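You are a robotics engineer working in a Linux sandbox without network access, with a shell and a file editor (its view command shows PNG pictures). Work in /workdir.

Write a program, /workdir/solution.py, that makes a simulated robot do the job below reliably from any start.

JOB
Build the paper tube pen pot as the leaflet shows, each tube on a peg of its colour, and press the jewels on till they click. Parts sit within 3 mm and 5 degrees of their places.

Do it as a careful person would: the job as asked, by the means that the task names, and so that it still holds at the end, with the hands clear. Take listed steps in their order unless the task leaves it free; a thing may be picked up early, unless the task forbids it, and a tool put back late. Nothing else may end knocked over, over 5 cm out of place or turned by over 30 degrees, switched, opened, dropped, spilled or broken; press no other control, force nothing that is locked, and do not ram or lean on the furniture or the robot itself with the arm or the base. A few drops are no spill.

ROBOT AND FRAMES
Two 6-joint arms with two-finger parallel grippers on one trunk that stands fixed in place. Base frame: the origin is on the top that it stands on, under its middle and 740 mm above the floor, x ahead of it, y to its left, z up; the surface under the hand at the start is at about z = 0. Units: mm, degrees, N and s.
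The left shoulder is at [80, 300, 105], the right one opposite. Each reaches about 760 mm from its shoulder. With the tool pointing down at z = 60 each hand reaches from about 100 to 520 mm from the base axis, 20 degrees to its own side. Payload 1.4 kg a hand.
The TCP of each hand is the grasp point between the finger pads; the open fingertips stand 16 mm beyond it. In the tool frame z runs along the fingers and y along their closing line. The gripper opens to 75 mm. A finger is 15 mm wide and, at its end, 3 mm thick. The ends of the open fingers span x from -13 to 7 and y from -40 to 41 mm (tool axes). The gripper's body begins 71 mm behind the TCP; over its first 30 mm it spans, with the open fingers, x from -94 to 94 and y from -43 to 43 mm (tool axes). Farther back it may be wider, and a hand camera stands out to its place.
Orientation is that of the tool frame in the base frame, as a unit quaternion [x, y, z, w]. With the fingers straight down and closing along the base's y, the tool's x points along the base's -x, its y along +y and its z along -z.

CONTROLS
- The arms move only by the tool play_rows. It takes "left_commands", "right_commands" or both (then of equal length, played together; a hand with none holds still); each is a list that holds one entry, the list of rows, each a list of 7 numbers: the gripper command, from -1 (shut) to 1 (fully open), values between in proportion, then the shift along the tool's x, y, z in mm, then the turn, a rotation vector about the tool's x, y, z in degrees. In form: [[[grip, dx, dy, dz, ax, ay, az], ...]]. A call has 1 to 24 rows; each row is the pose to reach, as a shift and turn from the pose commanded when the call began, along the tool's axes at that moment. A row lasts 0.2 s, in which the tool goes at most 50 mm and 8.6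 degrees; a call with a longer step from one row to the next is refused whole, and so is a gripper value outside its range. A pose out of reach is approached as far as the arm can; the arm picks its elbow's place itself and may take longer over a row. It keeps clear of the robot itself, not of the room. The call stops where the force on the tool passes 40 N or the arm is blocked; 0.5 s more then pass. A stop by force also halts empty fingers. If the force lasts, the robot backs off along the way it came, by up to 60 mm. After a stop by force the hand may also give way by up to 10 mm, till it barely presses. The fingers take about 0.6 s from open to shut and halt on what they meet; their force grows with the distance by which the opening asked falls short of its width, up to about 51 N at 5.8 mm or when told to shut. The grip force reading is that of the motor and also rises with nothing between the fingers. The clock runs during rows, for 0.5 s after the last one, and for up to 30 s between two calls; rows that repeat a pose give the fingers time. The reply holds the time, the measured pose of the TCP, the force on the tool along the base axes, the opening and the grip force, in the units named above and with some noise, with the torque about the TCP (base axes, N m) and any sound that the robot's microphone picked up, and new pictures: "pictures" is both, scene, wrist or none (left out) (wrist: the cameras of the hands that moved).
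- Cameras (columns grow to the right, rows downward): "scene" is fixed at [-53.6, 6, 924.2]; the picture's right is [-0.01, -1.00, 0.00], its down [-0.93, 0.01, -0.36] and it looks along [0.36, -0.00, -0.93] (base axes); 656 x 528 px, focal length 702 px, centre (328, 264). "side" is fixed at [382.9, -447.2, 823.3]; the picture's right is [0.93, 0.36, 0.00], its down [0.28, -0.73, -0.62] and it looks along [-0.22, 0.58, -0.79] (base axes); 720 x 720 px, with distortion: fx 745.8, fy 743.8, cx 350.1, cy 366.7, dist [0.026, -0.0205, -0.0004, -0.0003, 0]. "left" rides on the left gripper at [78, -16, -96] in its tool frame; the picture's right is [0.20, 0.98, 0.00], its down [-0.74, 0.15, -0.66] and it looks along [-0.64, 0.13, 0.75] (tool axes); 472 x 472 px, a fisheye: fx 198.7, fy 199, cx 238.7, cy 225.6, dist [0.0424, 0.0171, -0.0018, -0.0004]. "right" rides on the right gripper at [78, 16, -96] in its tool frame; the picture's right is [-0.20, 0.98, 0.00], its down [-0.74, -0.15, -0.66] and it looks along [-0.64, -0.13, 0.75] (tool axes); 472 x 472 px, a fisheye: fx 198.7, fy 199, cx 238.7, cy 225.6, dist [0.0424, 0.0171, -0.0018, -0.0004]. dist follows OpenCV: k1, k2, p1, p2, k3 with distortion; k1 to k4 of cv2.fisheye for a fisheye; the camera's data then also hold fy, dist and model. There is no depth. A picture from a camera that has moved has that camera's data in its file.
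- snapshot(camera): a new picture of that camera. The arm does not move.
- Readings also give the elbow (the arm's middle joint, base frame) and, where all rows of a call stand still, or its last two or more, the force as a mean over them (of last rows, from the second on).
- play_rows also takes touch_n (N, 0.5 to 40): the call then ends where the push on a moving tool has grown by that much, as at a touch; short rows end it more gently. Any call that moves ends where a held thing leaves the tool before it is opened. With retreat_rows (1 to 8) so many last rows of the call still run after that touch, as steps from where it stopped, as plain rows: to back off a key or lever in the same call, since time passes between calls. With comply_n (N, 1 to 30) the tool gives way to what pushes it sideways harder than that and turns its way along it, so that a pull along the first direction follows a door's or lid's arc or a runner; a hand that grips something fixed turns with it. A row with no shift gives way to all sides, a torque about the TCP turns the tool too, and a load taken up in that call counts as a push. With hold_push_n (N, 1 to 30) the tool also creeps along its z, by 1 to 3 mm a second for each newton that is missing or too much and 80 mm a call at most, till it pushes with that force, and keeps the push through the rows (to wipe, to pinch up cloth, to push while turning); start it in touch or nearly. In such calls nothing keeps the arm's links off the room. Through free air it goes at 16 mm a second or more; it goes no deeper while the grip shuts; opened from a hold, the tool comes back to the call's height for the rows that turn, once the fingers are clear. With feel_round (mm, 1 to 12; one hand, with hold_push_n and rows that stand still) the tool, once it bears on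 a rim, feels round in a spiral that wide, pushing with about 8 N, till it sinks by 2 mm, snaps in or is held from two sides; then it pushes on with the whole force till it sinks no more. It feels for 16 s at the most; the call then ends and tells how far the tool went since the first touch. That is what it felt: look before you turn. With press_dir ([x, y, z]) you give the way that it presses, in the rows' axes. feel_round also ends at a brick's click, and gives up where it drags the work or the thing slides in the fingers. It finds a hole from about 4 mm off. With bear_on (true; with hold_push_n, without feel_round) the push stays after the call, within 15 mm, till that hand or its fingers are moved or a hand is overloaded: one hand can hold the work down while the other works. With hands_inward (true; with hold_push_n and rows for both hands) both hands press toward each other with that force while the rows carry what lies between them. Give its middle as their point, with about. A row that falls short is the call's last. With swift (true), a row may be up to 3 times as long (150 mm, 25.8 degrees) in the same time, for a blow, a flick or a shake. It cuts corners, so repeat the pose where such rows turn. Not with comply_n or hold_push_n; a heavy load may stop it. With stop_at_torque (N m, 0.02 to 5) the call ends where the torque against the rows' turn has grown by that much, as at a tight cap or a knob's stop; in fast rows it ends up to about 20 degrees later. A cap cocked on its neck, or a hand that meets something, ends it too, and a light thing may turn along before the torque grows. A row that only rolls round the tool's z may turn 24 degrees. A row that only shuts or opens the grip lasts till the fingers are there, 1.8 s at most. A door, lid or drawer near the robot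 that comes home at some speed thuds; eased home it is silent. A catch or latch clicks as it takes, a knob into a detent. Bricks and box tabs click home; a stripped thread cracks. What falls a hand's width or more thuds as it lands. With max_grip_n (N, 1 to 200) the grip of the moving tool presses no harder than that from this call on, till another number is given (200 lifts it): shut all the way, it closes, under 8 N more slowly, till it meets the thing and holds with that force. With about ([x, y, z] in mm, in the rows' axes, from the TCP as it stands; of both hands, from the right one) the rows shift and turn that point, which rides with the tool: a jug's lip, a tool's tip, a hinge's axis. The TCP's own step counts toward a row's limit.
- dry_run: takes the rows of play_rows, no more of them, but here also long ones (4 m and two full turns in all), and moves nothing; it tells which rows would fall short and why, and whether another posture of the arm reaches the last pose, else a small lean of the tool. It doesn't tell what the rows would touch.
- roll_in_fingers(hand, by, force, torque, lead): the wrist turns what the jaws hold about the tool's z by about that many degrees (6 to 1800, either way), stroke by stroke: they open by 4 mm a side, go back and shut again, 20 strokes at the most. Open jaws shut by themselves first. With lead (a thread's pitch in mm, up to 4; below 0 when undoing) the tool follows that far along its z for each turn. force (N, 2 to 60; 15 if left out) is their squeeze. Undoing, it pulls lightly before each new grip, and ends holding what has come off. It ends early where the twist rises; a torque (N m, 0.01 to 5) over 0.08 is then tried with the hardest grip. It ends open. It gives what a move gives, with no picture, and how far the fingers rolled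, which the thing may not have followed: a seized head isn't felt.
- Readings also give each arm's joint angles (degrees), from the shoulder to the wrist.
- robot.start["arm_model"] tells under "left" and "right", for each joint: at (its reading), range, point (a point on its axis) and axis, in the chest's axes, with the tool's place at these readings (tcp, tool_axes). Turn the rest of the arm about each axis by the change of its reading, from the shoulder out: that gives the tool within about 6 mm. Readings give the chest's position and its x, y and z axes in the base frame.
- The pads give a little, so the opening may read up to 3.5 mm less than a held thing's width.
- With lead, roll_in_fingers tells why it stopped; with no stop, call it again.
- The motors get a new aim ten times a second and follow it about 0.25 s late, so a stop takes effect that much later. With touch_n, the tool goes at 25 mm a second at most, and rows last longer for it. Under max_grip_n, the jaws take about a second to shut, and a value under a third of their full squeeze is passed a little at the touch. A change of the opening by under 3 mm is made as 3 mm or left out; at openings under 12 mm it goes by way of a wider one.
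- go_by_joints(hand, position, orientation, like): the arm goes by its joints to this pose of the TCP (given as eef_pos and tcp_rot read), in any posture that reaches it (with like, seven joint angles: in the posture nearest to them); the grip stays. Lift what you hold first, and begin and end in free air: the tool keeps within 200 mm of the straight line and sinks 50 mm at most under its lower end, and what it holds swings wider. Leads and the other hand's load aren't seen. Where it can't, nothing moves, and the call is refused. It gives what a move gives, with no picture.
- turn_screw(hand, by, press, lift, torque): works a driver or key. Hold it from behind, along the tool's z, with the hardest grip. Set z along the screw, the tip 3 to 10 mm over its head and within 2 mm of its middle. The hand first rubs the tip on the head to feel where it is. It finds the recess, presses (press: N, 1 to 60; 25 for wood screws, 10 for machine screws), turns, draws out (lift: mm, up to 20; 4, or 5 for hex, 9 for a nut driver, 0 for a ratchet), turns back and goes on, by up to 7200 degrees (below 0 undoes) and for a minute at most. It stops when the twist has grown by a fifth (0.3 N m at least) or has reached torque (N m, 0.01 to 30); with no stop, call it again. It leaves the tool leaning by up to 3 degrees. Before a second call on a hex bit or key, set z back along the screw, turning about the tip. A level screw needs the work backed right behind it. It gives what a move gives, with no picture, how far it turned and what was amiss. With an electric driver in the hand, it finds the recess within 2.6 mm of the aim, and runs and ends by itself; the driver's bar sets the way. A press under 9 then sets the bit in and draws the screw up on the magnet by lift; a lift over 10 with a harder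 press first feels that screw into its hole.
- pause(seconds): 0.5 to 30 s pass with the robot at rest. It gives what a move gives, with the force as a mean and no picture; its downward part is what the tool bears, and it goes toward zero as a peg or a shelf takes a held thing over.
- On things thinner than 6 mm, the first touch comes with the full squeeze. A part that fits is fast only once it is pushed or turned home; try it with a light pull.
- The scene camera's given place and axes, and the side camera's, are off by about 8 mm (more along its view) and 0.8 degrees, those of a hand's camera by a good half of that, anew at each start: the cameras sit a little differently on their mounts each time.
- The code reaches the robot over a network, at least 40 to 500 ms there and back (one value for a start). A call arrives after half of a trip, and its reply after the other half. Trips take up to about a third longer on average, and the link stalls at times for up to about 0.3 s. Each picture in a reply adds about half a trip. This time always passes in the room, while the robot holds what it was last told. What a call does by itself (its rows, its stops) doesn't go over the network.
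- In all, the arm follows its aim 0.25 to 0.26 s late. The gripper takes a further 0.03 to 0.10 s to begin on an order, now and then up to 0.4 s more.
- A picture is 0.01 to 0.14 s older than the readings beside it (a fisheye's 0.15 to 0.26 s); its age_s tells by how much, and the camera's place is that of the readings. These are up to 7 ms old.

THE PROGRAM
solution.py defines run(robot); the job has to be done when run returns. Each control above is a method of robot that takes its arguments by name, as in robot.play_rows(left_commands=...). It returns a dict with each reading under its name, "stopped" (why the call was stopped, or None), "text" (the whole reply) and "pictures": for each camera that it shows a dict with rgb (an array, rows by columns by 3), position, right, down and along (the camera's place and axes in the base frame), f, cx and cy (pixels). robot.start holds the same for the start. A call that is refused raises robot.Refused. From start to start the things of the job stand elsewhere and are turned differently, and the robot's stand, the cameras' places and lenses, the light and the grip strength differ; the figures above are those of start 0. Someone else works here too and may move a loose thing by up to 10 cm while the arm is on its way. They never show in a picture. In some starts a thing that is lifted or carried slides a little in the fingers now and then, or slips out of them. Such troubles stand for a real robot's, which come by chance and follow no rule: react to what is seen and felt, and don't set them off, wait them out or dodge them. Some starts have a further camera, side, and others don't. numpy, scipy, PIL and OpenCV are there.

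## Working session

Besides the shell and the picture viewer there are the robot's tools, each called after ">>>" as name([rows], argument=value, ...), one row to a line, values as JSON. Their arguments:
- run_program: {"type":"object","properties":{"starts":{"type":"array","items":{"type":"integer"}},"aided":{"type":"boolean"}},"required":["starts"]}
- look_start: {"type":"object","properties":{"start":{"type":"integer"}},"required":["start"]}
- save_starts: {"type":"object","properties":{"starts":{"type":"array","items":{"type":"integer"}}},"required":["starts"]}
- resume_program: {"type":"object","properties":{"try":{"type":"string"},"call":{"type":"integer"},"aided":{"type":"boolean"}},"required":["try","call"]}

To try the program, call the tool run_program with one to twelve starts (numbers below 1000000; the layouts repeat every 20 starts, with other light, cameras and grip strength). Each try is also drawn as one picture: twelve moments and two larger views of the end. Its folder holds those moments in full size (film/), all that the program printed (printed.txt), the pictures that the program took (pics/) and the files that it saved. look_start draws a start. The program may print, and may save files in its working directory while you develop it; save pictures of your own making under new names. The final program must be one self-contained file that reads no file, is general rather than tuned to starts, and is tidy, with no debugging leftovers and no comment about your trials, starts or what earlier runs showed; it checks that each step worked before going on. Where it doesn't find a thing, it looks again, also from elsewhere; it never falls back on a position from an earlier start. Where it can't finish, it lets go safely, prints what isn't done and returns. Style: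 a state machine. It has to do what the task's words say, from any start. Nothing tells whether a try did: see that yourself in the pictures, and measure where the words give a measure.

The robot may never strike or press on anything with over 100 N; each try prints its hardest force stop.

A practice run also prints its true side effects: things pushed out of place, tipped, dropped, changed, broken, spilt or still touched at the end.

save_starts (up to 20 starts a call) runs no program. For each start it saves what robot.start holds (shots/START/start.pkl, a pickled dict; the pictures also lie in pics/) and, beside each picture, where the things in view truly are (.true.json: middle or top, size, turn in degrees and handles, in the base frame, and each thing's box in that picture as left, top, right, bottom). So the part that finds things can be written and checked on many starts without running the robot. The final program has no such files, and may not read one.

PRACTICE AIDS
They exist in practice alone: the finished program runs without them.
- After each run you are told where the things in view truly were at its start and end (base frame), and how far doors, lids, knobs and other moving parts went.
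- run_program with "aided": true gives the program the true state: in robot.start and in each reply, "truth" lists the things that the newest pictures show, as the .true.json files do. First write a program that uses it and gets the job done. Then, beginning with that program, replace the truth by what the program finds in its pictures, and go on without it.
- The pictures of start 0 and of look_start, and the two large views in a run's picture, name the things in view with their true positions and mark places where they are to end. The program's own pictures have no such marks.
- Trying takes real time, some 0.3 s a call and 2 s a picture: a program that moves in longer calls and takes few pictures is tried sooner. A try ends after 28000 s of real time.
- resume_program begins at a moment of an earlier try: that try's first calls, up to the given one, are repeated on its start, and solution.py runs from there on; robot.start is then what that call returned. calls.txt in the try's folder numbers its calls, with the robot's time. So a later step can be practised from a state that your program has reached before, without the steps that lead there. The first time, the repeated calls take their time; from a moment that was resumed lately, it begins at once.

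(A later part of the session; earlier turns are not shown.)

```bash
cd /workdir && cat p5_see.py
```

```text
# ---------------------------------------------------------------- finding the parts

def redness(c):
    return np.clip((c[..., 0] - np.maximum(c[..., 1], 0.85 * c[..., 2]) * 1.45) / (0.25 * c[..., 0] + 8), 0, 1) * np.clip(
        (c[..., 2] + 4) / (c[..., 1] + 4) * 4 - 2.4, 0, 1)


def goldness(c):
    return np.clip((np.minimum(c[..., 0] * 1.2, c[..., 1]) - c[..., 2] * 1.55) / (0.2 * c[..., 1] + 6), 0, 1)


def purpleness(c):
    return np.clip((np.minimum(c[..., 0], c[..., 2] / 1.25) - c[..., 1] * 1.02) / (0.1 * c[..., 1] + 6), 0, 1)


def colour_name(samples):
    gold, purple = goldness(samples).mean(), purpleness(samples).mean()
    return "black" if max(gold, purple) < 0.25 else "gold" if gold > purple else "purple"


def hidden(view, points, posts=()):
    """Which points lie out of the picture, behind the camera's own hand or behind a post."""
    out = ~view.shows(view.project(points))
    way = points - view.eye
    far = length(way)[:, None]
    if view.tool is not None:
        reach = np.minimum(np.arange(70.0, 175.0, 2.5), far - 1.5)
        x, y, z = np.moveaxis(apply(inverse(view.tool), view.eye + reach[..., None] * (way / far)[:, None]), -1, 0)
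        back, thick = finger_at(z)
        across = np.abs(y) - view.opening / 2
        out |= ((z < 17) & (x > back - 1) & (x < FINGER_FRONT + 1)
                & (((across > 0) & (across < thick + 1.5)) | ((z < -52) & (np.abs(y) < 70)))).any(1)
    if len(posts):
        reach = np.minimum(np.arange(3.0, 200.0, 2.5), far)
        out |= (post_gaps(points[:, None] - reach[..., None] * (way / far)[:, None], posts) < 0.4).any(1)
    return out


def contour(part, place, view, posts):
    """The part's outline that the view shows: own points, and their normals in the picture."""
    lines = part.outline(apply(inverse(place), view.eye))
    lines = lines[~hidden(view, apply(place, lines[:, 0]), posts)]
    here, on = (view.project(apply(place, lines[:, 0] + k * lines[:, 1])) for k in (0, 0.1))
    return lines[:, 0], unit(on - here)[:, ::-1] * [1, -1]


def crispness(part, view, pixels, normals, wide=1.0):
    """How clearly the picture shows an edge (or a light ridge) across these pixels, from 0 to 1."""
    if part.ridge:
        a, b, mid = (sample(view.logs, pixels + s * normals).mean(-1) for s in (2.5, -2.5, 0))
        return np.clip((mid - np.maximum(a, b)) / 0.6, 0, 1)
    a, b, c, d = (sample(view.logs, pixels + s * wide * n) for n in (normals, normals[:, ::-1] * [1, -1]) for s in (1, -1))
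    return np.clip((length(a - b) - 0.7 * length(c - d)) / 0.3, 0, 1)


def rate(part, view, posts=()):
    """How well the part's outline, within a pixel or two, lies on the picture."""
    return fit(part, [view], np.array([0.7, 0.7, 0.7, 0, 0, 0]), posts=posts)[1]


def fit(part, views, spread, pivot=None, search=None, posts=()):
    """Lay the part's outline on the pictures; returns its pose and how well it lies, from 0 to 1.

    It may shift and turn by about spread (mm, degrees) along the axes of pivot; search lists such nudges to begin from.
    """
    pivot = part.pose if pivot is None else pivot
    own = inverse(pivot) @ part.pose

    def placed(x):
        return pivot @ nudged(np.eye(4), x) @ own

    x = np.zeros(6)
    if search is not None:
        rating, count = 0.0, 0
        for view in views:
            points, normals = contour(part, part.pose, view, posts)
            if len(points):
                rating += crispness(part, view, view.project(apply(placed(search), points)), normals, 1.3).sum(1)
                count += len(points)
        x = search[np.argmax(rating / max(count, 1) - 0.03 * length(search / (np.abs(search).max(0) + 1e-6)))]
    first, spread = x, np.maximum(spread, 1e-3)
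    steps = np.arange(-4, 4.1, 0.5)
    for width in (2.0, 1.5, 1.0, 0.8, 0.8):
        info, pull, shown = np.diag(spread ** -2.0), (first - x) / spread ** 2, []
        tries = placed(x + np.vstack([np.zeros(6), np.eye(6) * 0.01]))
        for view in views:
            points, normals = contour(part, tries[0], view, posts)
            if not len(points):
                continue
            pixels = view.project(apply(tries, points))
            slopes = ((pixels[1:] - pixels[0]) * normals).sum(-1).T / 0.01
            profile = sample(view.smooth, pixels[0][:, None] + steps[:, None] * normals[:, None])
            if part.ridge:
                signal = np.maximum(profile.mean(-1) - np.median(profile.mean(-1), 1)[:, None], 0)[:, 1:-1]
            else:
                signal = length(profile[:, 2:] - profile[:, :-2])
            peaks = (signal[:, 1:-1] >= signal[:, 2:]) & (signal[:, 1:-1] > signal[:, :-2])
            merit = peaks * np.sqrt(signal[:, 1:-1]) * np.exp(-(steps[2:-2] / width) ** 2 / 4)
            k, rows = merit.argmax(1) + 1, np.arange(len(points))
            before, peak, after = (signal[rows, k + i] for i in (-1, 0, 1))
            miss = steps[k + 1] + 0.25 * (after - before) / np.maximum(2 * peak - before - after, 1e-3)
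            strength = np.clip(peak / (0.15 * profile.mean((1, 2)) + 6) - 0.25, 0, 1) * (merit.max(1) > 0)
            weight = strength / (1 + (miss / (0.7 * width)) ** 2) ** 2 * (1.0 if view.sure else 0.1)
            info, pull = info + slopes.T * weight @ slopes, pull + slopes.T @ (weight * miss)
            shown.append(crispness(part, view, pixels[0], normals))
        if not shown:
            return part.pose, 0.0
        x = x + np.linalg.solve(info, pull)
    shown = np.concatenate(shown)
    return placed(x), shown.sum() / max(len(shown), 20)


class Hold:
    """How a part sits in the fingers, and how crisp each point of its outline looked there."""

    USUAL = np.array([4, 4, 5, 10, 10, 10.0])

    def __init__(self, part, view, posts):
        self.part, self.pose = part, inverse(view.tool) @ part.pose
        self.points, self.normals = contour(part, part.pose, view, ())
        points = apply(part.pose, self.points)
        self.crisp = np.where(hidden(view, points, posts), 0.7, crispness(part, view, view.project(points), self.normals, 1.3))

    def slide(self, view, posts):
        """The part's pose that explains the picture best, and by how much it beats the known one."""
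        part, pads = self.part, view.tool @ PADS
        places = pads @ nudged(np.eye(4), part.slides) @ inverse(PADS) @ self.pose
        seen = ~hidden(view, apply(view.tool @ self.pose, self.points), posts)
        pixels, normals, crisp = view.project(apply(places, self.points[seen])), self.normals[seen], self.crisp[seen]
        telling = np.minimum((pixels * normals).sum(-1).std(0), 3)
        size = length(part.slides / self.USUAL)
        rating = np.minimum(crispness(part, view, pixels, normals, 1.3), crisp) @ telling / max(telling @ crisp, 30) - size / 20
        return places[rating.argmax()], rating.max() - rating[size < 0.45].max()


class Level:
    """Pictures laid on a level plane over the mat, a mm to the pixel."""

    CORNER = np.array([MAT_U[0] - 20, MAT_V[0] - 20])
    SIZE = (int(LEAFLET_U - CORNER[0]), int(-2 * CORNER[1]))

    def __init__(self, views, z):
        self.z = z
        points = grid(*(c + np.arange(0, n + 3, 4) for c, n in zip(self.CORNER, self.SIZE)), [z])
        shape = (len(np.arange(0, self.SIZE[0] + 3, 4)), -1)
        fine = np.stack(np.meshgrid(*(np.arange(n) / 4 for n in self.SIZE), indexing="ij")[::-1], -1)
        self.images, self.weights = [], []
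        for view in views:
            pixels = sample(np.float32(view.project(points).reshape(*shape, 2)), fine)
            steep = (view.eye[2] - z) / length(points - view.eye)
            sharp = np.clip(view.focal[0] * steep / length(points - view.eye) - 0.3, 0, 1)
            self.images.append(sample(view.smooth, pixels))
            self.weights.append(sample(np.float32(sharp.reshape(shape)), fine) * view.shows(pixels)
                                * (sample(view.hand_mask(), pixels) == 0))

    @staticmethod
    def round(image, radius, count):
        """The image shifted to each of count points on a circle."""
        return np.array([cv2.warpAffine(image, np.float32([[1, 0, -v], [0, 1, -u]]), image.shape[1::-1],
                                        borderMode=cv2.BORDER_REPLICATE) for u, v, _ in circle(radius, 0, count)])

    def peaks(self, ratings, least, apart, weights=None):
        """The places where the pictures' mean rating peaks, the best first."""
        weights = np.array(self.weights if weights is None else weights)
        rating = np.float32((np.array(ratings) * weights).sum(0) / (weights.sum(0) + 0.1))
        found = []
        while rating.max() > least and len(found) < 30:
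            at = np.unravel_index(rating.argmax(), rating.shape)
            found.append((np.r_[self.CORNER + at, self.z], rating.max()))
            cv2.circle(rating, (int(at[1]), int(at[0])), apart, 0, -1)
        return found


def spot_tubes(views, top=MAT_Z + TUBE_LEN):
    """Where upright tubes may be: light rings round dark bores."""
    level, ratings = Level(views, top), []
    for image in level.images:
        light = np.log(image.max(2) + 8)
        rise = level.round(light, (TUBE_R + TUBE_BORE) / 2, 16) - level.round(light, TUBE_BORE - 2.5, 16)
        ratings.append(np.maximum(np.sort(np.clip(rise / 0.4, -1, 1), 0)[1:10].mean(0), 0))
    return level.peaks(ratings, 0.2, 16)


def spot_rims(views, top=MAT_Z + RIM_HIGH):
    """Where the rim may be: an even ring that stands out from what lies in and round it."""
    level, ratings, weights = Level(views, top), [], []
    for image, weight in zip(level.images, level.weights):
        logs, seen = np.log(cv2.GaussianBlur(image, (0, 0), 1) + 12), level.round(weight, 40, 16)
        edges = [length(level.round(logs, r + 2, 16) - level.round(logs, r - 2, 16)) for r in (RIM_HOLE, RIM_R + 2.5)]
        plate = level.round(np.float32(~is_mat_blue(image)), 34, 16) * level.round(np.float32(~is_mat_blue(image)), 47, 16)
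        ratings.append((np.clip(np.minimum(*edges) / 0.3, 0, 1) * plate * seen).sum(0) / (seen.sum(0) + 1e-3))
        weights.append(seen.mean(0) * ((seen > 0).mean(0) > 0.5))
    return level.peaks(ratings, 0.45, 40, weights)


def spot_jewels(views, foot=MAT_Z):
    """Where jewels may be: small red spots with no red round them."""
    level, ratings = Level(views, foot + 12), []
    for image in level.images:
        red = cv2.GaussianBlur(np.float32(redness(image)), (0, 0), 3)
        ratings.append(red - np.sort(level.round(red, 17, 12), 0)[-3])
    return level.peaks(ratings, 0.15, 15)


def spot_dividers(views):
    """Where the upright divider may be: gold at every height, also above the tubes."""
    levels = [Level(views, MAT_Z + CARD_LEN - k) for k in (6, 20, 45, 70)]
    gold = np.array([[goldness(image) for image in level.images] for level in levels]).min(0)
    weights = np.array([level.weights for level in levels]).min(0) > 0
    return levels[0].peaks([cv2.GaussianBlur(np.float32(g), (0, 0), 2) for g in gold], 0.3, 30, weights)


def refit(part, views, reach, posts=()):
    """Fit a part that stands on its own, within reach of where it is thought to be; returns how well it lies."""
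    shifts = span(reach, max(1.0, reach / 8))
    search = np.unique(nudges(x=shifts, y=shifts, rz=span(4, 2)) * part.free, axis=0)
    part.pose, quality = fit(part, views, 2 * part.free, search=search, posts=posts)
    return quality


def seen_colour(views, points, normals, posts=()):
    """The colour of a surface, from the pictures that face it."""
    samples = [view.colours(points[~hidden(view, points, posts) & ((unit(view.eye - points) * normals).sum(1) > 0.3)])
               for view in views]
    samples = np.vstack(samples)
    return colour_name(samples) if len(samples) > 5 else None


def tube_colour(tube, views, posts=()):
    sides = circle(1, 0, 16)
    points = np.vstack([circle((TUBE_R + TUBE_BORE) / 2, TUBE_LEN, 16)] + [TUBE_R * sides + z * UP for z in (84, 76)])
    normals = np.vstack([np.tile(UP, (16, 1)), sides, sides])
    return seen_colour(views, apply(tube.pose, points), normals @ tube.pose[:3, :3].T, posts)


def find_base(views):
    """The base with its pegs' colours, its slot along its own y; None if it isn't seen."""
    base = Base(pose([0, 0, MAT_Z]))
    quality = refit(base, views, 6)
    cap = np.vstack([circle(2, 0, 6), circle(4.5, -3, 12)]) + (PEG_Z - BASE_Z) * UP
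    normals = unit(np.vstack([np.tile(UP, (6, 1)), circle(1, 0.5, 12)]))
    base.peg_colours = [seen_colour(views, peg + cap, normals) for peg in base.pegs()]
    if base.peg_colours[0] == base.peg_colours[-1] == "gold":
        base.pose, base.peg_colours = base.pose @ spun(90.0), base.peg_colours[3:] + base.peg_colours[:3]
    return base if quality > 0.08 and all(base.peg_colours.count(c) == 4 for c in COLOURS) else None


def find_tubes(views, posts):
    """The tubes that stand beside the base, the clearest first; posts() tells what may hide them."""
    for spot, _ in spot_tubes(views):
        tube = Tube(pose(spot - TUBE_LEN * UP))
        if np.abs(spot[:2]).max() > BASE_HALF and refit(tube, views, 2, posts()) > 0.66:
            tube.colour = tube_colour(tube, views, posts())
            if tube.colour:
                yield tube


def find_rims(views, posts):
    for spot, _ in spot_rims(views):
        rim = Rim(pose(spot - RIM_HIGH * UP))
        if np.abs(spot[:2]).max() > BASE_HALF + 30 and refit(rim, views, 4, posts()) > 0.55:
            turn_to_studs(rim, views)
            yield rim


def find_dividers(views, posts):
    for spot, _ in spot_dividers(views):
        card = Divider(pose([*spot[:2], MAT_Z]))
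        tries = []
        for angle in np.arange(0, 180, 15.0):
            card.pose = pose([*spot[:2], MAT_Z]) @ spun(angle)
            tries.append(fit(card, views, np.array([2, 2, 0, 0, 0, 3]), search=nudges(x=span(12, 2), y=span(26, 2)),
                             posts=posts()))
        card.pose, quality = max(tries, key=lambda t: t[1])
        if quality > 0.55:
            yield card


def find_jewels(views, posts):
    for spot, _ in spot_jewels(views):
        jewel = Jewel(pose([*spot[:2], MAT_Z]))
        if refit(jewel, views, 4, posts()) > 0.4:
            yield jewel


def turn_to_studs(rim, views, most=45.0, free=(0, 1, 2, 3), posts=()):
    """Turn the rim's pose about its axis so that its free studs lie on those in the pictures, if these show any."""
    angles = span(most, 0.25)
    studs = STUDS[list(free)] + 2 * UP
    patch = np.vstack([[0, 0, 0], circle(1.2, 0, 6), circle(2.4, 0, 8)])
    rating, count = np.zeros(len(angles)), np.zeros(len(angles))
    for view in views:
        places = apply(rim.pose @ spun(angles), studs)
        seen = ~hidden(view, places.reshape(-1, 3), posts).reshape(places.shape[:2])
        on, by = (view.colours(places[:, :, None] + k @ rim.pose[:3, :3].T) for k in (patch, circle(7, -2, 8)))
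        yellow = [np.log((c[..., 0] + c[..., 1] + 20) / (2 * c[..., 2] + 20)) for c in (on, by)]
        rating += (np.clip(yellow[0].mean(-1) - np.median(yellow[1], -1), -0.2, 1) * seen).sum(1)
        count += seen.sum(1)
    rating /= np.maximum(count, 1) + 0.5
    near = np.abs(angles - angles[rating.argmax()]) < 6
    weight = np.maximum(rating - 0.5 * rating.max(), 0) * near + 1e-9
    if rating.max() > 0.12:
        rim.pose = rim.pose @ spun(angles @ weight / weight.sum())
    return rating.max()
```

```bash
cd /workdir && sed -n 1,310p p7_states.py
```

```text
class Plan:
    """Which arm takes a part how, where the part goes, and how it sits in the fingers.

    A tight plan only gets the part out of a narrow place and sets it down where there is room.
    """

    def __init__(self, cost, arm, part, grip, lift, tight=False):
        self.cost, self.arm, self.part, self.grip, self.lift, self.tight = cost, arm, part, grip, lift, tight
        self.opening = part.narrow if tight else part.opening
        self.home, self.seat, self.turn = part.pose, None, 0.0
        self.hold = self.held = None
        self.slid, self.tries = False, 0

    def over(self, height):
        """The tool's pose this far up the way out from the grip."""
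        tool = self.part.pose @ self.grip
        return shifted(tool, height * (way_out(tool) if self.tight else UP))


def way_out(tools):
    """The steepest way up along the pads' faces."""
    return unit(UP - tools[..., 2:3, 1] * tools[..., :3, 1])


def line_cost(space, tools, heights, margin=2.5):
    """The cost of going the way out from each tool pose."""
    flat = tools.reshape(-1, 4, 4)
    total = np.zeros(len(flat))
    for height in sorted(heights, reverse=True):
        live = np.isfinite(total)
        if live.any():
            cost = space.cost(shifted(flat[live], height * way_out(flat[live])), 8.0 if height == max(heights) else margin)
            total[live] = np.maximum(total[live], cost)
    return total.reshape(tools.shape[:-2])


def sight_cost(space, tools, spots):
    """A cost for tool poses from which something stands before these spots."""
    spots, eyes = spots[..., None, :], (tools @ space.arm.mount)[..., None, :3, 3]
    sight = spots + np.linspace(0.1, 0.6, 11)[:, None] * (eyes - spots)
    return np.clip(2 - post_gaps(sight, space.posts).min(-1) / 4, 0, 3)


class Handling(Cell):
    """The moves and looks that the states are made of."""

    def __init__(self, robot):
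        super().__init__(robot)
        self.plan, self.filled, self.shunned = None, {}, []

    def steps_left(self):
        """The leaflet's steps that aren't done: each its kind of part, the colour and the free seats."""
        steps = [(Tube, c, [i for i in range(12) if self.base.peg_colours[i] == c]) for c in COLOURS]
        steps += [(Rim, None, [0]), (Divider, None, [0]), (Jewel, None, range(4))]
        steps = [(kind, colour, [i for i in seats if (kind, i) not in self.filled]) for kind, colour, seats in steps]
        return [step for step in steps if step[2]]

    def free_seats(self):
        return self.steps_left()[0][2]

    def seat_pose(self, kind, seat):
        if kind is Tube:
            return pose(self.base.pegs()[seat])
        if kind is Jewel:
            return pose(self.filled[Rim, 0].studs()[seat])
        return shifted(self.base.pose, (BASE_Z - MAT_Z + (kind is Rim) * (TUBE_LEN - RIM_COLLAR)) * UP)

    def target(self):
        """Where the held part is to go: to its seat, or with none, back to where it stood."""
        plan = self.plan
        return (plan.home if plan.seat is None else self.seat_pose(type(plan.part), plan.seat)) @ spun(plan.turn)

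    def height(self):
        return self.plan.part.spot[2] - self.target()[2, 3]

    def tool_for(self, height, aside=0.0):
        """The tool's pose that holds the part at this height over its target, and this far outside it."""
        target = self.target()
        outward = unit((target[:3, 3] - self.base.spot) * [1, 1, 0])
        return shifted(target, height * UP + aside * outward) @ inverse(self.plan.held)

    def identify(self, views):
        """Bring the list of loose parts up to date with these pictures."""
        self.parts = [part for part in self.parts if part.placed or (
            not isinstance(part, Divider) and refit(part, views, 2, self.posts([part])) > 0.66)]
        for kind, find, count in ((Tube, find_tubes, 12), (Divider, find_dividers, 1), (Rim, find_rims, 1),
                                  (Jewel, find_jewels, 4)):
            for part in find(views, self.posts) if len(self.some(kind)) < count else ():
                if len(self.some(kind)) < count and all(length((part.spot - p.spot)[:2]) > 15 for p in self.some(kind)):
                    self.parts.append(part)

    # -- planning

    def dislike(self, tools):
        """A cost for tool poses like those with which this step has failed."""
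        eyes = apply(tools, [[80, 0, -100]])[..., 0, :]
        return sum(3 * np.exp(-(length(eyes - apply(t, [80, 0, -100])) / 45) ** 2) for t in self.shunned)

    def put_costs(self, arm, parts, seats, ways):
        """For each seat, the cost of setting a part down on it with each of these tool poses (the part's frame)."""
        kind = type(parts[0])
        space = self.space(arm, kind.width + 13, parts + self.some(Rim) * (kind is Jewel))
        places = np.array([self.seat_pose(kind, seat) for seat in seats]).reshape(-1, *[1] * (ways.ndim - 2), 4, 4)
        tools = places @ ways
        costs = line_cost(space, tools, kind.drop) + self.dislike(tools)
        return costs + sight_cost(space, tools, places[..., :3, 3]) if kind is Jewel else costs

    def take_costs(self, arm, part, ways, opening, lift, margin=2.5):
        """The cost of taking a part with each of these tool poses (the part's frame)."""
        space, tools = self.space(arm, opening, [part]), part.pose @ ways
        costs = line_cost(space, tools, lift, margin) + self.dislike(tools)
        return costs + sight_cost(space, tools, part.spot + 6 * UP) if isinstance(part, Jewel) else costs

    def weigh(self, arm, parts, seats, lift):
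        """The best way for this arm to bring one of the parts to one of the seats."""
        kind = type(parts[0])
        ways = spun(kind.turns)[:, None] @ kind.grips
        bias = np.abs(np.degrees(np.arccos(-kind.grips[:, 2, 2])) - kind.pitch[0]) / kind.pitch[1]
        takes = np.array([self.take_costs(arm, part, ways, kind.opening, lift) for part in parts])
        total = takes.min((0, 1)) + self.put_costs(arm, parts, seats, ways).min((0, 1)) + bias
        g = total.argmin()
        p, t = np.unravel_index(takes[..., g].argmin(), takes.shape[:2])
        return Plan(total[g], arm, parts[p], ways[t, g], lift)

    def weigh_tight(self, arm, part):
        """The way with the most room for this arm to get a part out of a narrow place."""
        ways = (spun(np.arange(0, 360, 7.5))[:, None] @ part.leaning).reshape(-1, 4, 4)
        for lift, margin in [(lift, m) for m in (3.5, 2.0, 0.7, -1.0) for lift in (part.lift, part.lift[:-1])]:
            costs = self.take_costs(arm, part, ways, part.narrow, lift, margin) + 4 * ways[:, 2, 2] - 2 * margin
            if np.isfinite(costs.min()):
                break
        return Plan(costs.min(), arm, part, ways[costs.argmin()], lift, tight=True)

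    def roomy_spots(self, part):
        """Poses on the mat with room all round."""
        spots = grid(np.arange(30, 190, 30), span(180, 30), [MAT_Z])
        room = np.minimum(post_gaps(spots, self.posts([part])), length(spots[:, :2]) - 85)
        return pose(spots[room >= min(30 + length(part.balls[:, :2]).max() + part.balls[0, 3], np.sort(room)[-6])])

    # -- looking

    def resight(self, part, views):
        """Make sure that a loose part still stands where it stood, and refine its place."""
        posts = self.posts([part])
        if min(refit(part, views, 4, posts), rate(part, views[-1], posts)) < 0.45:
            raise Trouble(f"the {part.name} isn't where it was")
        if isinstance(part, Rim):
            turn_to_studs(part, views, 10)

    def holds(self):
        plan = self.plan
        return plan.arm.shut and abs(plan.arm.opening + 1 - plan.part.width) < min(3.5, plan.part.width / 2)

    def watch(self, view, clear=True):
        """Find how the part sits in the fingers now; only clear of the pot does a picture tell a slide for sure."""
        plan = self.plan
        part, posts = plan.part, self.posts([plan.part])
        if not self.holds():
            raise Trouble(f"the {part.name} left the fingers")
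        part.pose = view.tool @ plan.hold.pose
        other, gain = plan.hold.slide(view, posts)
        slid = gain > 0.06 and (clear or isinstance(part, Rim))
        if gain > 0.16 and not slid:
            raise Trouble(f"the {part.name} seems to have slid in the fingers")
        part.pose = other if slid else part.pose
        found = fit(part, [view], part.play * (1 + slid), view.tool @ PADS, posts=posts)[0]
        if length(apply(found, part.balls[:, :3]) - apply(part.pose, part.balls[:, :3])).max() > 0.5:
            part.pose = found
        if isinstance(part, Rim):
            turn_to_studs(part, [view], 15)
        if slid:
            plan.hold, plan.slid = Hold(part, view, posts), True
        plan.held = inverse(view.tool) @ part.pose

    def follow_base(self, view):
        """The base has a little play between its stops; one picture corrects its place only in part."""
        base = self.base
        found = fit(base, [view], 0.5 * base.free, posts=self.posts([base]))[0]
        base.pose = nudged(base.pose, 0.3 * gap(base.pose, found))

    def follow_rim(self, view):
        """Find the rim on the pot, and by its bare studs, while the held jewel hides none, how it is turned."""
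        rim = self.filled[Rim, 0]
        rim.pose = shifted(rim.pose, (self.seat_pose(Rim, 0)[2, 3] - rim.spot[2]) * UP)
        posts = self.posts([self.base, rim] + self.some(Tube))
        if refit(rim, [view], 3, posts) < 0.4:
            raise Trouble("the rim isn't seen on the pot")
        if self.height() > 13:
            turn_to_studs(rim, [view], 10, self.free_seats(), self.posts([self.base, rim, self.plan.part] + self.some(Tube)))

    def follow_crown(self, view):
        """Find the rim with its jewels; returns its right pose, and how far that lies off for a jewel at the worst."""
        rim = self.filled[Rim, 0]
        crown = Crown(rim, {self.plan.seat} | {seat for kind, seat in self.filled if kind is Jewel})
        if refit(crown, [view], 3, self.filled[Divider, 0].posts()) > 0.4:
            rim.pose = crown.pose
        rights = [gap(rim.pose, self.seat_pose(Rim, 0) @ spun(a)) * [1, 1, 0, 0, 0, 1] for a in rim.turns]
        right = nudged(rim.pose, min(rights, key=length))
        return right, length(apply(right, STUDS) - rim.studs()).max()

    def look(self, view):
        self.watch(view, clear=False)
        if isinstance(self.plan.part, Jewel) and self.plan.seat is not None and not self.plan.arm.clicked:
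            self.follow_rim(view)

    def find_placed(self, views):
        """Fit the part that was let go; returns how well its outline lies and whether it is in its place."""
        part = self.plan.part
        part.pose = self.target()
        part.pose, quality = fit(part, views, np.array([0.7, 0.7, 3, 0.5, 0.5, 0.5]), search=part.misfits,
                                 posts=self.posts([part]))
        if isinstance(part, Rim):
            turn_to_studs(part, views, 15)
        miss = gap(self.target(), part.pose)
        return quality, isinstance(part, Jewel) or (length(miss[:2]) < 2.6 and miss[2] < 3 and length(miss[3:]) < 3.5)

    # -- moving

    def settle(self, arm, goal, within=0.8, **options):
        """Move to goal(view), looking anew after each move, till the tool is there."""
        target = goal(None)
        for _ in range(5):
            why = arm.go([target], **options)
            if why:
                raise Trouble(f"the {arm.name} hand was stopped: {why}")
            target = goal(arm.see())
            miss = gap(arm.tool, target)
            if length(miss[:3] * [1, 1, 0.6]) < within and length(miss[3:]) < 0.8:
                break

    def bring(self, height, aside=0.0):
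        """Carry the part through free air to this height over its target."""
        plan = self.plan
        load = np.c_[apply(plan.held, plan.part.balls[:, :3]), plan.part.balls[:, 3]]
        self.travel(plan.arm, self.tool_for(height, aside), self.space(plan.arm, None, [plan.part], load))
        view = plan.arm.see()
        self.watch(view)
        return view

    def hover(self, height, aside=0.0, within=0.8, offset=(0, 0, 0)):
        def goal(view):
            if view:
                self.look(view)
            return shifted(self.tool_for(height, aside), offset)

        self.settle(self.plan.arm, goal, within, speed=15, touch_n=8)

    def sink(self, height, touch=6.0, speed=4.0, offset=(0, 0, 0)):
        """Lower the part to this height over its target; returns the height at which it has stopped."""
        arm = self.plan.arm
        arm.go([shifted(self.tool_for(height), offset)], speed=speed, touch_n=touch)
        self.look(arm.see())
        return self.height()

    def press(self, arm):
        """Press straight down, harder by steps till a click is heard, and ease off."""
        give, pressed = arm.chain.give(arm.read), 0
        while not arm.clicked and pressed < 42 and arm.reading("contact_force")[2] < 29:
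            step = 6 if pressed else 12
            if arm.play([nudged(arm.read, step * give)], speed=3, rest=3, look=False, slack=30):
                pressed = 0
                break
            pressed += step
        arm.play([nudged(arm.read, -pressed * give)], speed=5, slack=30)

    def let_go(self):
        plan = self.plan
        plan.arm.play([], opening=plan.part.width + 13, rest=3, look=False)
        plan.hold = plan.held = None
        plan.arm.go([shifted(plan.arm.tool, 20 * UP), shifted(plan.arm.tool, 45 * UP)], speed=12)

    @staticmethod
    def rise(arm):
        """Take the hand up, clear of the parts if its reach allows."""
        tools = shifted(arm.tool, np.arange(10.0, 150, 10)[:, None] * way_out(arm.tool))
        reach = np.cumprod(arm.posture(tools)[0] > 1).astype(bool) & (tools[:, 2, 3] < 260)
        if reach.any():
            arm.go(tools[reach][-1:], speed=20)


class Job(Handling):
    """The state machine: each state is a method that returns the next one, or raises Trouble."""

    PATIENCE = 9

    def __init__(self, robot):
        super().__init__(robot)
        self.failures, self.trouble = 0, None

    def work(self, state):
        while state:
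            try:
                state = state()
            except (Trouble, self.robot.Refused, np.linalg.LinAlgError) as trouble:
                self.failures += 1
                if self.failures <= self.PATIENCE:
                    self.trouble, state = trouble, self.recover
                else:
                    state = {1: self.give_up, 2: self.finish}.get(self.failures - self.PATIENCE, self.report)

    def begin(self):
        """Find the mat with the fixed cameras."""
        found = {c: find_mat(self.snapshot(c)) for c in ("scene", "side") if c in self.robot.start["pictures"]}
        found = {camera: poses for camera, poses in found.items() if poses}
        if not found:
            raise Trouble("the mat isn't seen")
        mats = [mat for mat, _ in found.values()]
        apart = gap(mats[0], mats[-1])
```

```bash
cd /workdir && sed -n 310,600p p7_states.py; cat ex3.py drops.py solution.py
```

```text
        apart = gap(mats[0], mats[-1])
        mat = nudged(mats[0], apart / 2 * (length(apart) < 35))
        self.arms = [Arm(self.robot, name, mat) for name in ("left", "right")]
        self.fixed = dict([(camera, eye) for camera, (_, eye) in found.items()][:1])
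        return self.survey

    def survey(self):
        """Calibrate the hands' cameras and find the kit."""
        views = []
        for arm in self.arms:
            views += self.calibrate(arm, 30.0 * bool(self.failures))
            self.park(arm)
        views += self.overview()
        self.base = find_base(views)
        if self.base is None:
            raise Trouble("the pot's base isn't seen")
        self.identify(views)
        self.fixtures += [post(t.spot, t.spot, 7, MAT_Z + 30) for t in self.some(Tube)]
        for card in self.some(Divider):
            self.fixtures += [post(*apply(card.pose, [[x, -18, 0], [x, 18, 0]]), 4, MAT_Z + 22) for x in (-4, 4)]
        return self.choose

    def search(self):
        """Look for the loose parts anew."""
        views, self.plan = [], None
        for arm in sorted(self.arms, key=lambda a: length(a.tool[:2, 3])):
            self.park(self.other(arm))
            views += self.look_over(arm, arm.see, 30.0)
            self.park(arm)
        views += self.overview()
        refit(self.base, views, 3, self.posts([self.base]))
        self.identify(views)
        return self.choose

    def choose(self):
        """Pick the next part, the arm and the grip."""
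        if not self.steps_left():
            return self.finish
        kind, colour, seats = self.steps_left()[0]
        parts = [part for part in self.some(kind) if part.colour == colour and not part.placed]
        last, self.plan = self.plan and self.plan.arm, None
        if not parts:
            raise Trouble(f"no {kind.name} for this step is seen")
        plans = [self.weigh(arm, parts, seats, kind.lift) for arm in self.arms]
        if last and min(p.cost for p in plans) > 5:
            self.park(last)
            plans = [self.weigh(arm, parts, seats, kind.lift) for arm in self.arms]
        if not np.isfinite(min(p.cost for p in plans)):
            plans = [self.weigh(arm, parts, seats, kind.lift[:-1]) for arm in self.arms]
        plan = min(plans, key=lambda p: p.cost + 1.0 * (p.arm is not last))
        if not np.isfinite(plan.cost) and kind is not Divider and self.failures < self.PATIENCE:
            self.failures += 1
            plan = min((self.weigh_tight(arm, part) for arm in self.arms for part in parts), key=lambda p: p.cost)
        if not np.isfinite(plan.cost):
            raise Trouble(f"no arm can bring a {kind.name} to its place")
        self.park(self.other(plan.arm))
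        self.plan = plan
        return self.approach

    def approach(self):
        """Bring the open fingers over the part."""
        plan = self.plan
        arm, part = plan.arm, plan.part
        top = 45 if plan.seat is not None else min(plan.lift[-1], 62 if isinstance(part, Tube) else np.inf)
        self.travel(arm, plan.over(top), self.space(arm, max(arm.opening, plan.opening)), opening=plan.opening)
        views = [arm.see()]
        self.resight(part, views)

        def above(view):
            if view:
                self.resight(part, views + [view])
            return plan.over(height)

        for height, within in ((min(70, top), 2.0), (30, 1.0), (15, 0.8)) if plan.tight else ((30, 2.0),):
            self.settle(arm, above, within, speed=25, **{"touch_n": 10} if plan.tight else {})
        return self.grasp

    def grasp(self):
        """Close the fingers on the part, and lift it unless it is only to be set right in its seat."""
        plan = self.plan
        arm, part, posts = plan.arm, plan.part, self.posts([plan.part])

        def onto(view):
            if view and rate(part, view, posts) < 0.3:
                raise Trouble(f"the {part.name} isn't between the fingers")
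            return plan.over(0)

        self.settle(arm, onto, 1.2, speed=8, touch_n=10)
        arm.play([], opening=0, rest=3, max_grip_n=part.squeeze)
        view, arm.clicked = arm.see(), part.placed
        if not self.holds():
            raise Trouble(f"the fingers missed the {part.name}")
        refit(part, [view], 3, posts)
        plan.hold = Hold(part, view, posts)
        plan.held = plan.hold.pose
        if plan.seat is not None:
            return self.fitting()
        plan.home = part.pose
        arm.go([shifted(arm.tool, plan.over(h)[:3, 3] - plan.over(0)[:3, 3]) for h in plan.lift[1:]], speed=20)
        self.watch(arm.see())
        return self.put_down if plan.tight else self.carry

    def carry(self):
        """Bring the part over the free seat that suits the arm best."""
        plan = self.plan
        part, seats, held = plan.part, self.free_seats(), plan.held
        if plan.slid and part.regrip and self.failures < 3:
            raise Trouble(f"the {part.name} slid in the fingers")
        costs = self.put_costs(plan.arm, [part], seats, spun(part.turns) @ inverse(held))
        if not np.isfinite(costs.min()):
            raise Trouble(f"the {part.name} sits too askew in the fingers")
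        s, t = np.unravel_index(costs.argmin(), costs.shape)
        plan.seat, plan.turn, hold = seats[s], part.turns[t], plan.hold
        view = self.bring(part.drop[-1], 7 * isinstance(part, Tube))
        self.follow_base(view)
        return self.fitting() if plan.hold is hold else self.carry

    def fitting(self):
        states = {Tube: self.slip_on, Rim: self.lay_on, Divider: self.feed_in, Jewel: self.press_on}
        return self.true_up if self.plan.part.placed else states[type(self.plan.part)]

    def slip_on(self):
        """Slip the tube over its peg, far enough for the peg to guide it home."""
        if self.height() > 60:
            self.hover(100, 7, 3.0)
            self.hover(50, 7, 4.0)
        for offset in np.vstack([np.zeros((2, 3)), circle(2, 0, 3)]):
            self.hover(41, 0, 1.2, offset)
            if self.sink(20, offset=offset) < 27:
                if self.plan.tries:
                    self.sink(10, offset=offset)
                return self.release
        raise Trouble("the tube doesn't go on its peg")

    def lay_on(self):
        """Lay the rim on the tubes, its collar between them, allowing for how it shifts as it touches."""
        self.hover(13)
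        offset = np.zeros(3)
        for within in (1.4, 1.4, 1.8, 2.2):
            self.hover(3, offset=offset)
            self.sink(-1.5, offset=offset)
            miss = gap(self.plan.part.pose, self.target())
            if length(miss[:3] * [1, 1, 0.7]) < within and length(miss[3:]) < 2:
                return self.release
            offset = np.clip(offset + miss[:3] * [0.4, 0.4, 0], -1.2, 1.2)
        raise Trouble("the rim doesn't sit on the tubes")

    def feed_in(self):
        """Feed the divider down through the rim's hole."""
        ahead = unit(-self.plan.arm.tool[:3, 0] * [1, 1, 0])
        for along in (-0.7, -0.7, -3, 1.5):
            if self.height() > 50:
                self.hover(110, within=1.0, offset=along * ahead)
                self.sink(42, offset=along * ahead)
        if self.height() > 50:
            raise Trouble("the divider doesn't go through the rim")
        return self.slide_in

    def slide_in(self):
        """Feel for the slot, and slide the divider far enough into it to drop home."""
        for offset in [(0, 0), (0, 0), (-2.5, 0), (2.5, 0), (0, -2), (0, 2)] @ self.base.pose[:3, :2].T:
            self.hover(42, within=1.0, offset=offset)
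            if self.sink(-1, offset=offset) < 13:
                return self.release
        self.hover(42)
        self.hover(110, within=3.0)
        raise Trouble("the divider doesn't go in its slot")

    def press_on(self):
        """Set the jewel on its stud, feeling for it ahead, back and aside, and press till it clicks."""
        arm = self.plan.arm
        ahead = unit(-arm.tool[:3, 0] * [1, 1, 0])
        spots = np.array([(0.7, 0), (0.7, 0), (2, 0), (-0.6, 0), (0.7, 1.3), (0.7, -1.3), (3.2, 0), (-1.9, 0)])
        for k, offset in enumerate(spots @ [ahead, np.cross(UP, ahead)]):
            if k % 2 == 0:
                self.hover(16, within=1.5)
            self.hover(7.5, within=0.6, offset=offset)
            if self.sink(0, 4, 2, offset) < 2.6:
                self.press(arm)
            if arm.clicked:
                return self.true_up
        raise Trouble("the jewel doesn't click on")

    def true_up(self):
        """The jewel is fast on the rim: by it, set the rim right on the tubes."""
        arm, rim = self.plan.arm, self.filled[Rim, 0]
        last = sum(len(seats) for _, _, seats in self.steps_left()) < 2
        for within in (0.9, 0.9, 1.1, 1.3, 1.5) if last else (1.8, 2.0, 2.2):
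            right, miss = self.follow_crown(arm.see())
            if miss < within:
                break
            arm.go([right @ inverse(rim.pose) @ arm.tool], speed=2, rest=3, touch_n=8)
            rim.pose = right
        return self.release

    def release(self):
        self.let_go()
        return self.check

    def check(self):
        """See that the part is in its place, from up to three sides; if it is a little off, take hold of it again."""
        plan = self.plan
        arm, part, views = plan.arm, plan.part, [plan.arm.see()]
        crooked = arm.clicked and self.follow_crown(views[0])[1] > 1.5
        while True:
            quality, right = self.find_placed(views)
            if quality > (0.35 if arm.clicked else 0.55) and right and len(views) > isinstance(part, Divider):
                part.placed, self.filled[type(part), plan.seat] = True, part
                self.failures, self.shunned = 0, []
                if self.steps_left() or not crooked:
                    return self.choose
                break
            if len(views) == 3 or not self.peer(arm, part.spot, shun=views):
                break
            views.append(arm.see())
        if quality > 0.55 and plan.tries < 4:
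            plan.tries += 1
            return self.approach
        if part.placed:
            return self.finish
        raise Trouble(f"the {part.name} isn't in its place")

    def put_down(self):
        """Set the part down where there is room; a tube or the divider goes back on its stand if it can."""
        plan = self.plan
        arm, part, plan.seat = plan.arm, plan.part, None
        homes = self.roomy_spots(part) if plan.tight or isinstance(part, Jewel) else plan.home[None]
        tools = homes[:, None] @ spun(part.turns) @ inverse(plan.held)
        costs = line_cost(self.space(arm, part.width + 13, [part]), tools, plan.lift)
        h, t = np.unravel_index((costs + length(tools[..., :2, 3] - [130, 0]) / 150).argmin(), costs.shape)
        if np.isfinite(costs.min()):
            plan.home, plan.turn = homes[h], part.turns[t]
            self.bring(plan.lift[-1])
            self.hover(40, within=1.5)
            self.sink(-2, 5)
        else:
            plan.held, plan.turn = inverse(plan.grip), 0.0
            self.travel(arm, self.tool_for(plan.lift[-1]), self.space(arm, None, [part]))
            arm.go([self.tool_for(0)], speed=8, touch_n=5)
        self.let_go()
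        part.pose = self.target()
        return self.finish if self.failures > self.PATIENCE else self.search if isinstance(part, Divider) else self.choose

    def recover(self):
        """After trouble: try again with the part that is held, or else look for the parts anew."""
        plan = self.plan
        if plan is None:
            return self.search if self.base else self.survey if self.arms else self.begin
        arm, part = plan.arm, plan.part
        if plan.hold and self.holds():
            if isinstance(part, Jewel) and arm.clicked:
                return self.release
            self.shunned.append(arm.tool)
            plan.tries += 1
            self.rise(arm)
            self.watch(arm.see())
            anew = plan.tight or plan.tries > 2 or (plan.slid and part.regrip and self.failures < 3)
            return self.put_down if anew else self.carry
        self.shunned.append(part.pose @ plan.grip)
        arm.play([], opening=plan.opening, rest=2, look=False)
        plan.hold = plan.held = None
        self.rise(arm)
        return self.search

    def give_up(self):
        plan = self.plan
        if plan and plan.hold and self.holds() and not plan.arm.clicked:
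            self.rise(plan.arm)
            return self.put_down
        return self.finish

    def finish(self):
        """Leave the work with empty hands."""
        plan = self.plan
        if plan and plan.arm.shut:
            plan.arm.go([shifted(plan.arm.tool, (MAT_Z + 10 - plan.arm.tool[2, 3]) * UP)], speed=8, touch_n=4)
            self.let_go()
            self.rise(plan.arm)
        for arm in sorted(self.arms, key=lambda a: -length(a.tool[:2, 3])):
            self.park(arm)
        return self.report

    def report(self):
        left = [f"{len(seats)} {colour + ' ' if colour else ''}{kind.name}" for kind, colour, seats in self.steps_left()
                ] if self.base else ["everything"]
        print(f"Not done: {', '.join(left)} ({self.trouble})." if left else "The pen pot is built.")


def run(robot):
    job = Job(robot)
    job.work(job.begin)
from pot import *
import pot, pickle, time, traceback
np.set_printoptions(suppress=True,linewidth=220,precision=1)
LOG=[]; OUT=[]; J=[None]; T=[0]; N=[0]; SNAP={}; MOVES=[]; STATE=['']; T0=time.process_time()
def say(*a): OUT.append(f'{T[0]:.0f}s #{N[0]} '+' '.join(map(str,a)))
def keep(tag,v,*extra):
    w=copy.copy(v); w.rgb=cv2.imencode('.png',v.rgb.astype(np.uint8))[1]; w.smooth=w.logs=None; w.call=N[0]; LOG.append((tag,w,None,None)+extra)
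def dump():
    say('cpu',round(time.process_time()-T0))
    pickle.dump(LOG,open('log.pkl','wb')); pickle.dump(SNAP,open('snap.pkl','wb')); pickle.dump(MOVES,open('moves.pkl','wb')); open('out.txt','w').write('\n'.join(OUT)+'\n')
class P(pickle.Pickler):
    def persistent_id(self,o):
        if o is ROBOT[0]: return 'robot'
        if isinstance(o,dict) and 'rgb' in o: return 'picture'
class U(pickle.Unpickler):
    def persistent_load(self,k): return ROBOT[0] if k=='robot' else None
ROBOT=[None]
def snap(j,state):
    import io
    b=io.BytesIO(); P(b).dump(j); SNAP[N[0]]=(state,b.getvalue())
def restore(robot,folder,call):
    import io
    ROBOT[0]=robot
    state,b=pickle.load(open(f'/workdir/runs/{folder}/snap.pkl','rb'))[call]
    j=U(io.BytesIO(b)).load(); J[0]=j; N[0]=call
    for a in j.arms:
        d=a.drift
        if not hasattr(d,'stand'):
            k=d.SPREAD*(d.weights@d.terms); d.hand=nudged(np.eye(4),k[9:15]); d.stand=nudged(pose(d.MIDDLE),k[15:])@pose(-d.MIDDLE)
    return j,state
def spy(robot):
    ROBOT[0]=robot
    play,shot=robot.play_rows,robot.snapshot
    def f(**k):
        r=play(**k); T[0]=r['time_s']; N[0]+=1
        x=[l[:150] for l in r['text'].split('\n') if not l.startswith(('left_','right_','chest','time','left joints','right joints','head pan','stops so far'))]
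        n='left' if 'left_commands' in k else 'right'
        MOVES.append((N[0],STATE[0],n,k,{a:b for a,b in r.items() if a!='pictures'}))
        if x or STATE[0]=='press_on' and k['pictures']=='none': say('   TEXT',x,r[n+'_contact_force'])
        return r
    def g(**k):
        N[0]+=1; return shot(**k)
    robot.play_rows,robot.snapshot=f,g
    see=Arm.posed
    def s(self,*a,**k):
        v=see(self,*a,**k); j=J[0]; p=j.plan
        v.read=self.read; v.arm=self.name
        keep(STATE[0],v,copy.deepcopy((j.base,j.parts,j.fixtures)),j.parts.index(p.part) if p and p.part in j.parts else None,p and p.held)
        if not v.sure: say('   grid lost',len(LOG)-1)
        return v
    Arm.posed=s
    sc=Cell.overview
    def s2(self):
        vs=sc(self); j=J[0]
        for v in vs: keep('scene',v,copy.deepcopy((j.base,j.parts,j.fixtures)),None,None)
        return vs
    Cell.overview=s2
    def wrapm(name,after,cls=Handling):
        old=getattr(cls,name)
        def g(self,*a,**k):
            pre=self.plan and self.plan.held
            r=old(self,*a,**k); after(self,pre,r,a); return r
        setattr(cls,name,g)
    sl=Hold.slide
    def sl2(self,view,posts):
        r=sl(self,view,posts); GAIN[0]=r[1]; return r
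    Hold.slide=sl2
    def aw(j,pre,r,a):
        p=j.plan; st=j.target()
        say(f'    watch v{len(LOG)-1} d={gap(pre,p.held)} gain={GAIN[0]:.2f}{" SLID" if p.slid else ""} op={p.arm.opening} off={p.part.spot-st[:3,3]} tilt={p.part.tilt:.1f} F={p.arm.reading("contact_force")}')
    wrapm('watch',aw)
    def ar(j,pre,r,a): say('      rim',gap(j.seat_pose(Rim,0),j.filled[Rim,0].pose),'off',j.plan.part.spot-j.seat_pose(Jewel,j.plan.seat)[:3,3])
    wrapm('follow_rim',ar)
    def ac(j,pre,r,a): say(f'      crown v{len(LOG)-1}',gap(r[0],j.filled[Rim,0].pose),'miss',r[1].round(1))
    wrapm('follow_crown',ac)
    def ap(j,pre,r,a): say(f'  placed v{len(LOG)-1}',gap(j.target(),j.plan.part.pose),round(r[0],2),r[1])
    wrapm('find_placed',ap)
    for name in [n for n in STATES if hasattr(Job,n)]:
        def mk(name):
            old=getattr(Job,name)
            def g(self):
                STATE[0]=name
                if name in SNAPS: snap(self,name)
                if name in HOOK: HOOK[name](self)
                try: r=old(self)
                except Exception as e:
                    say('TROUBLE in',name,repr(e),f'v{len(LOG)-1}'); raise
                p=self.plan
                if name in ('survey','search'): say(name,[(x.name[0],x.colour and x.colour[0]) for x in self.parts if x.name!='tube'],len(self.some(Tube)),f'v{len(LOG)-1}')
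                if name=='choose' and p and r==self.approach:
                    t=p.part.pose@p.grip; c=self.space(p.arm)._polar(t)
                    say(f'CHOOSE {p.arm.name} {p.part.colour or ""} {p.part.name} at {p.part.spot[:2]} cost {p.cost:.1f} rel {c[3]:.0f} pitch {-c[4]:.0f}')
                if name=='carry': say(f'  carry seat {p.seat} turn {p.turn}')
                if name in ('put_down','recover','give_up'): say('STATE',name,'->',r.__name__)
                return r
            g.__name__=name
            setattr(Job,name,g)
        mk(name)
    init=Job.__init__
    def i2(self,*a,**k): J[0]=self; self.plan=None; init(self,*a,**k)
    Job.__init__=i2
GAIN=[0]; HOOK={}
STATES=('begin','survey','choose','approach','grasp','carry','slip_on','lay_on','feed_in','slide_in','press_on','release','check','finish','recover','search','true_up','inspect','give_up','put_down','report')
SNAPS=('choose','search','recover','lay_on','feed_in','slide_in','press_on','inspect','carry','finish')
def dev(robot,go):
    spy(robot)
    try: go(robot)
    except Exception: say(traceback.format_exc()[-900:]); print(traceback.format_exc()[-120:])
    finally: dump()
def resume(robot,folder,call):
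    j,state=restore(robot,folder,call); j.work(getattr(j,state))
# dev only: let the held part go in mid-carry, to practise the recovery
from ex3 import *
import ex3
DROP={'at':None}
def dropper(robot):
    play=robot.play_rows
    def f(**k):
        n='left_commands' if 'left_commands' in k else 'right_commands'
        if DROP['at'] is not None and STATE[0]=='carry':
            rows=[list(r) for r in k[n][0]]; i=int(DROP['at']*len(rows)); DROP['at']=None
            for r in rows[i:]: r[0]=0.0
            k[n]=[rows]; say('DROP at row',i,'of',len(rows),np.array(rows[i]))
        return play(**k)
    robot.play_rows=f
import sys
sys.path.insert(0,'/workdir')
from drops import *
def go(robot):
    dropper(robot)
    j,state=restore(robot,'025_start69',13)
    for n,frac in enumerate([.0,.1,.2,.3,.4,.5,.6,.15,.25,.35]):
        try:
            s=j.choose()
            DROP['at']=frac
            while s!=j.slip_on: s=s()
        except Trouble as e: pass
        p=j.plan; p.arm.play([],opening=40,rest=5,look=False); p.hold=p.held=None
        j.parts.remove(p.part); j.filled[Tube,j.free_seats()[0]]=p.part
        j.park(p.arm); j.overview()
def run(robot):
    dev(robot,go)
```

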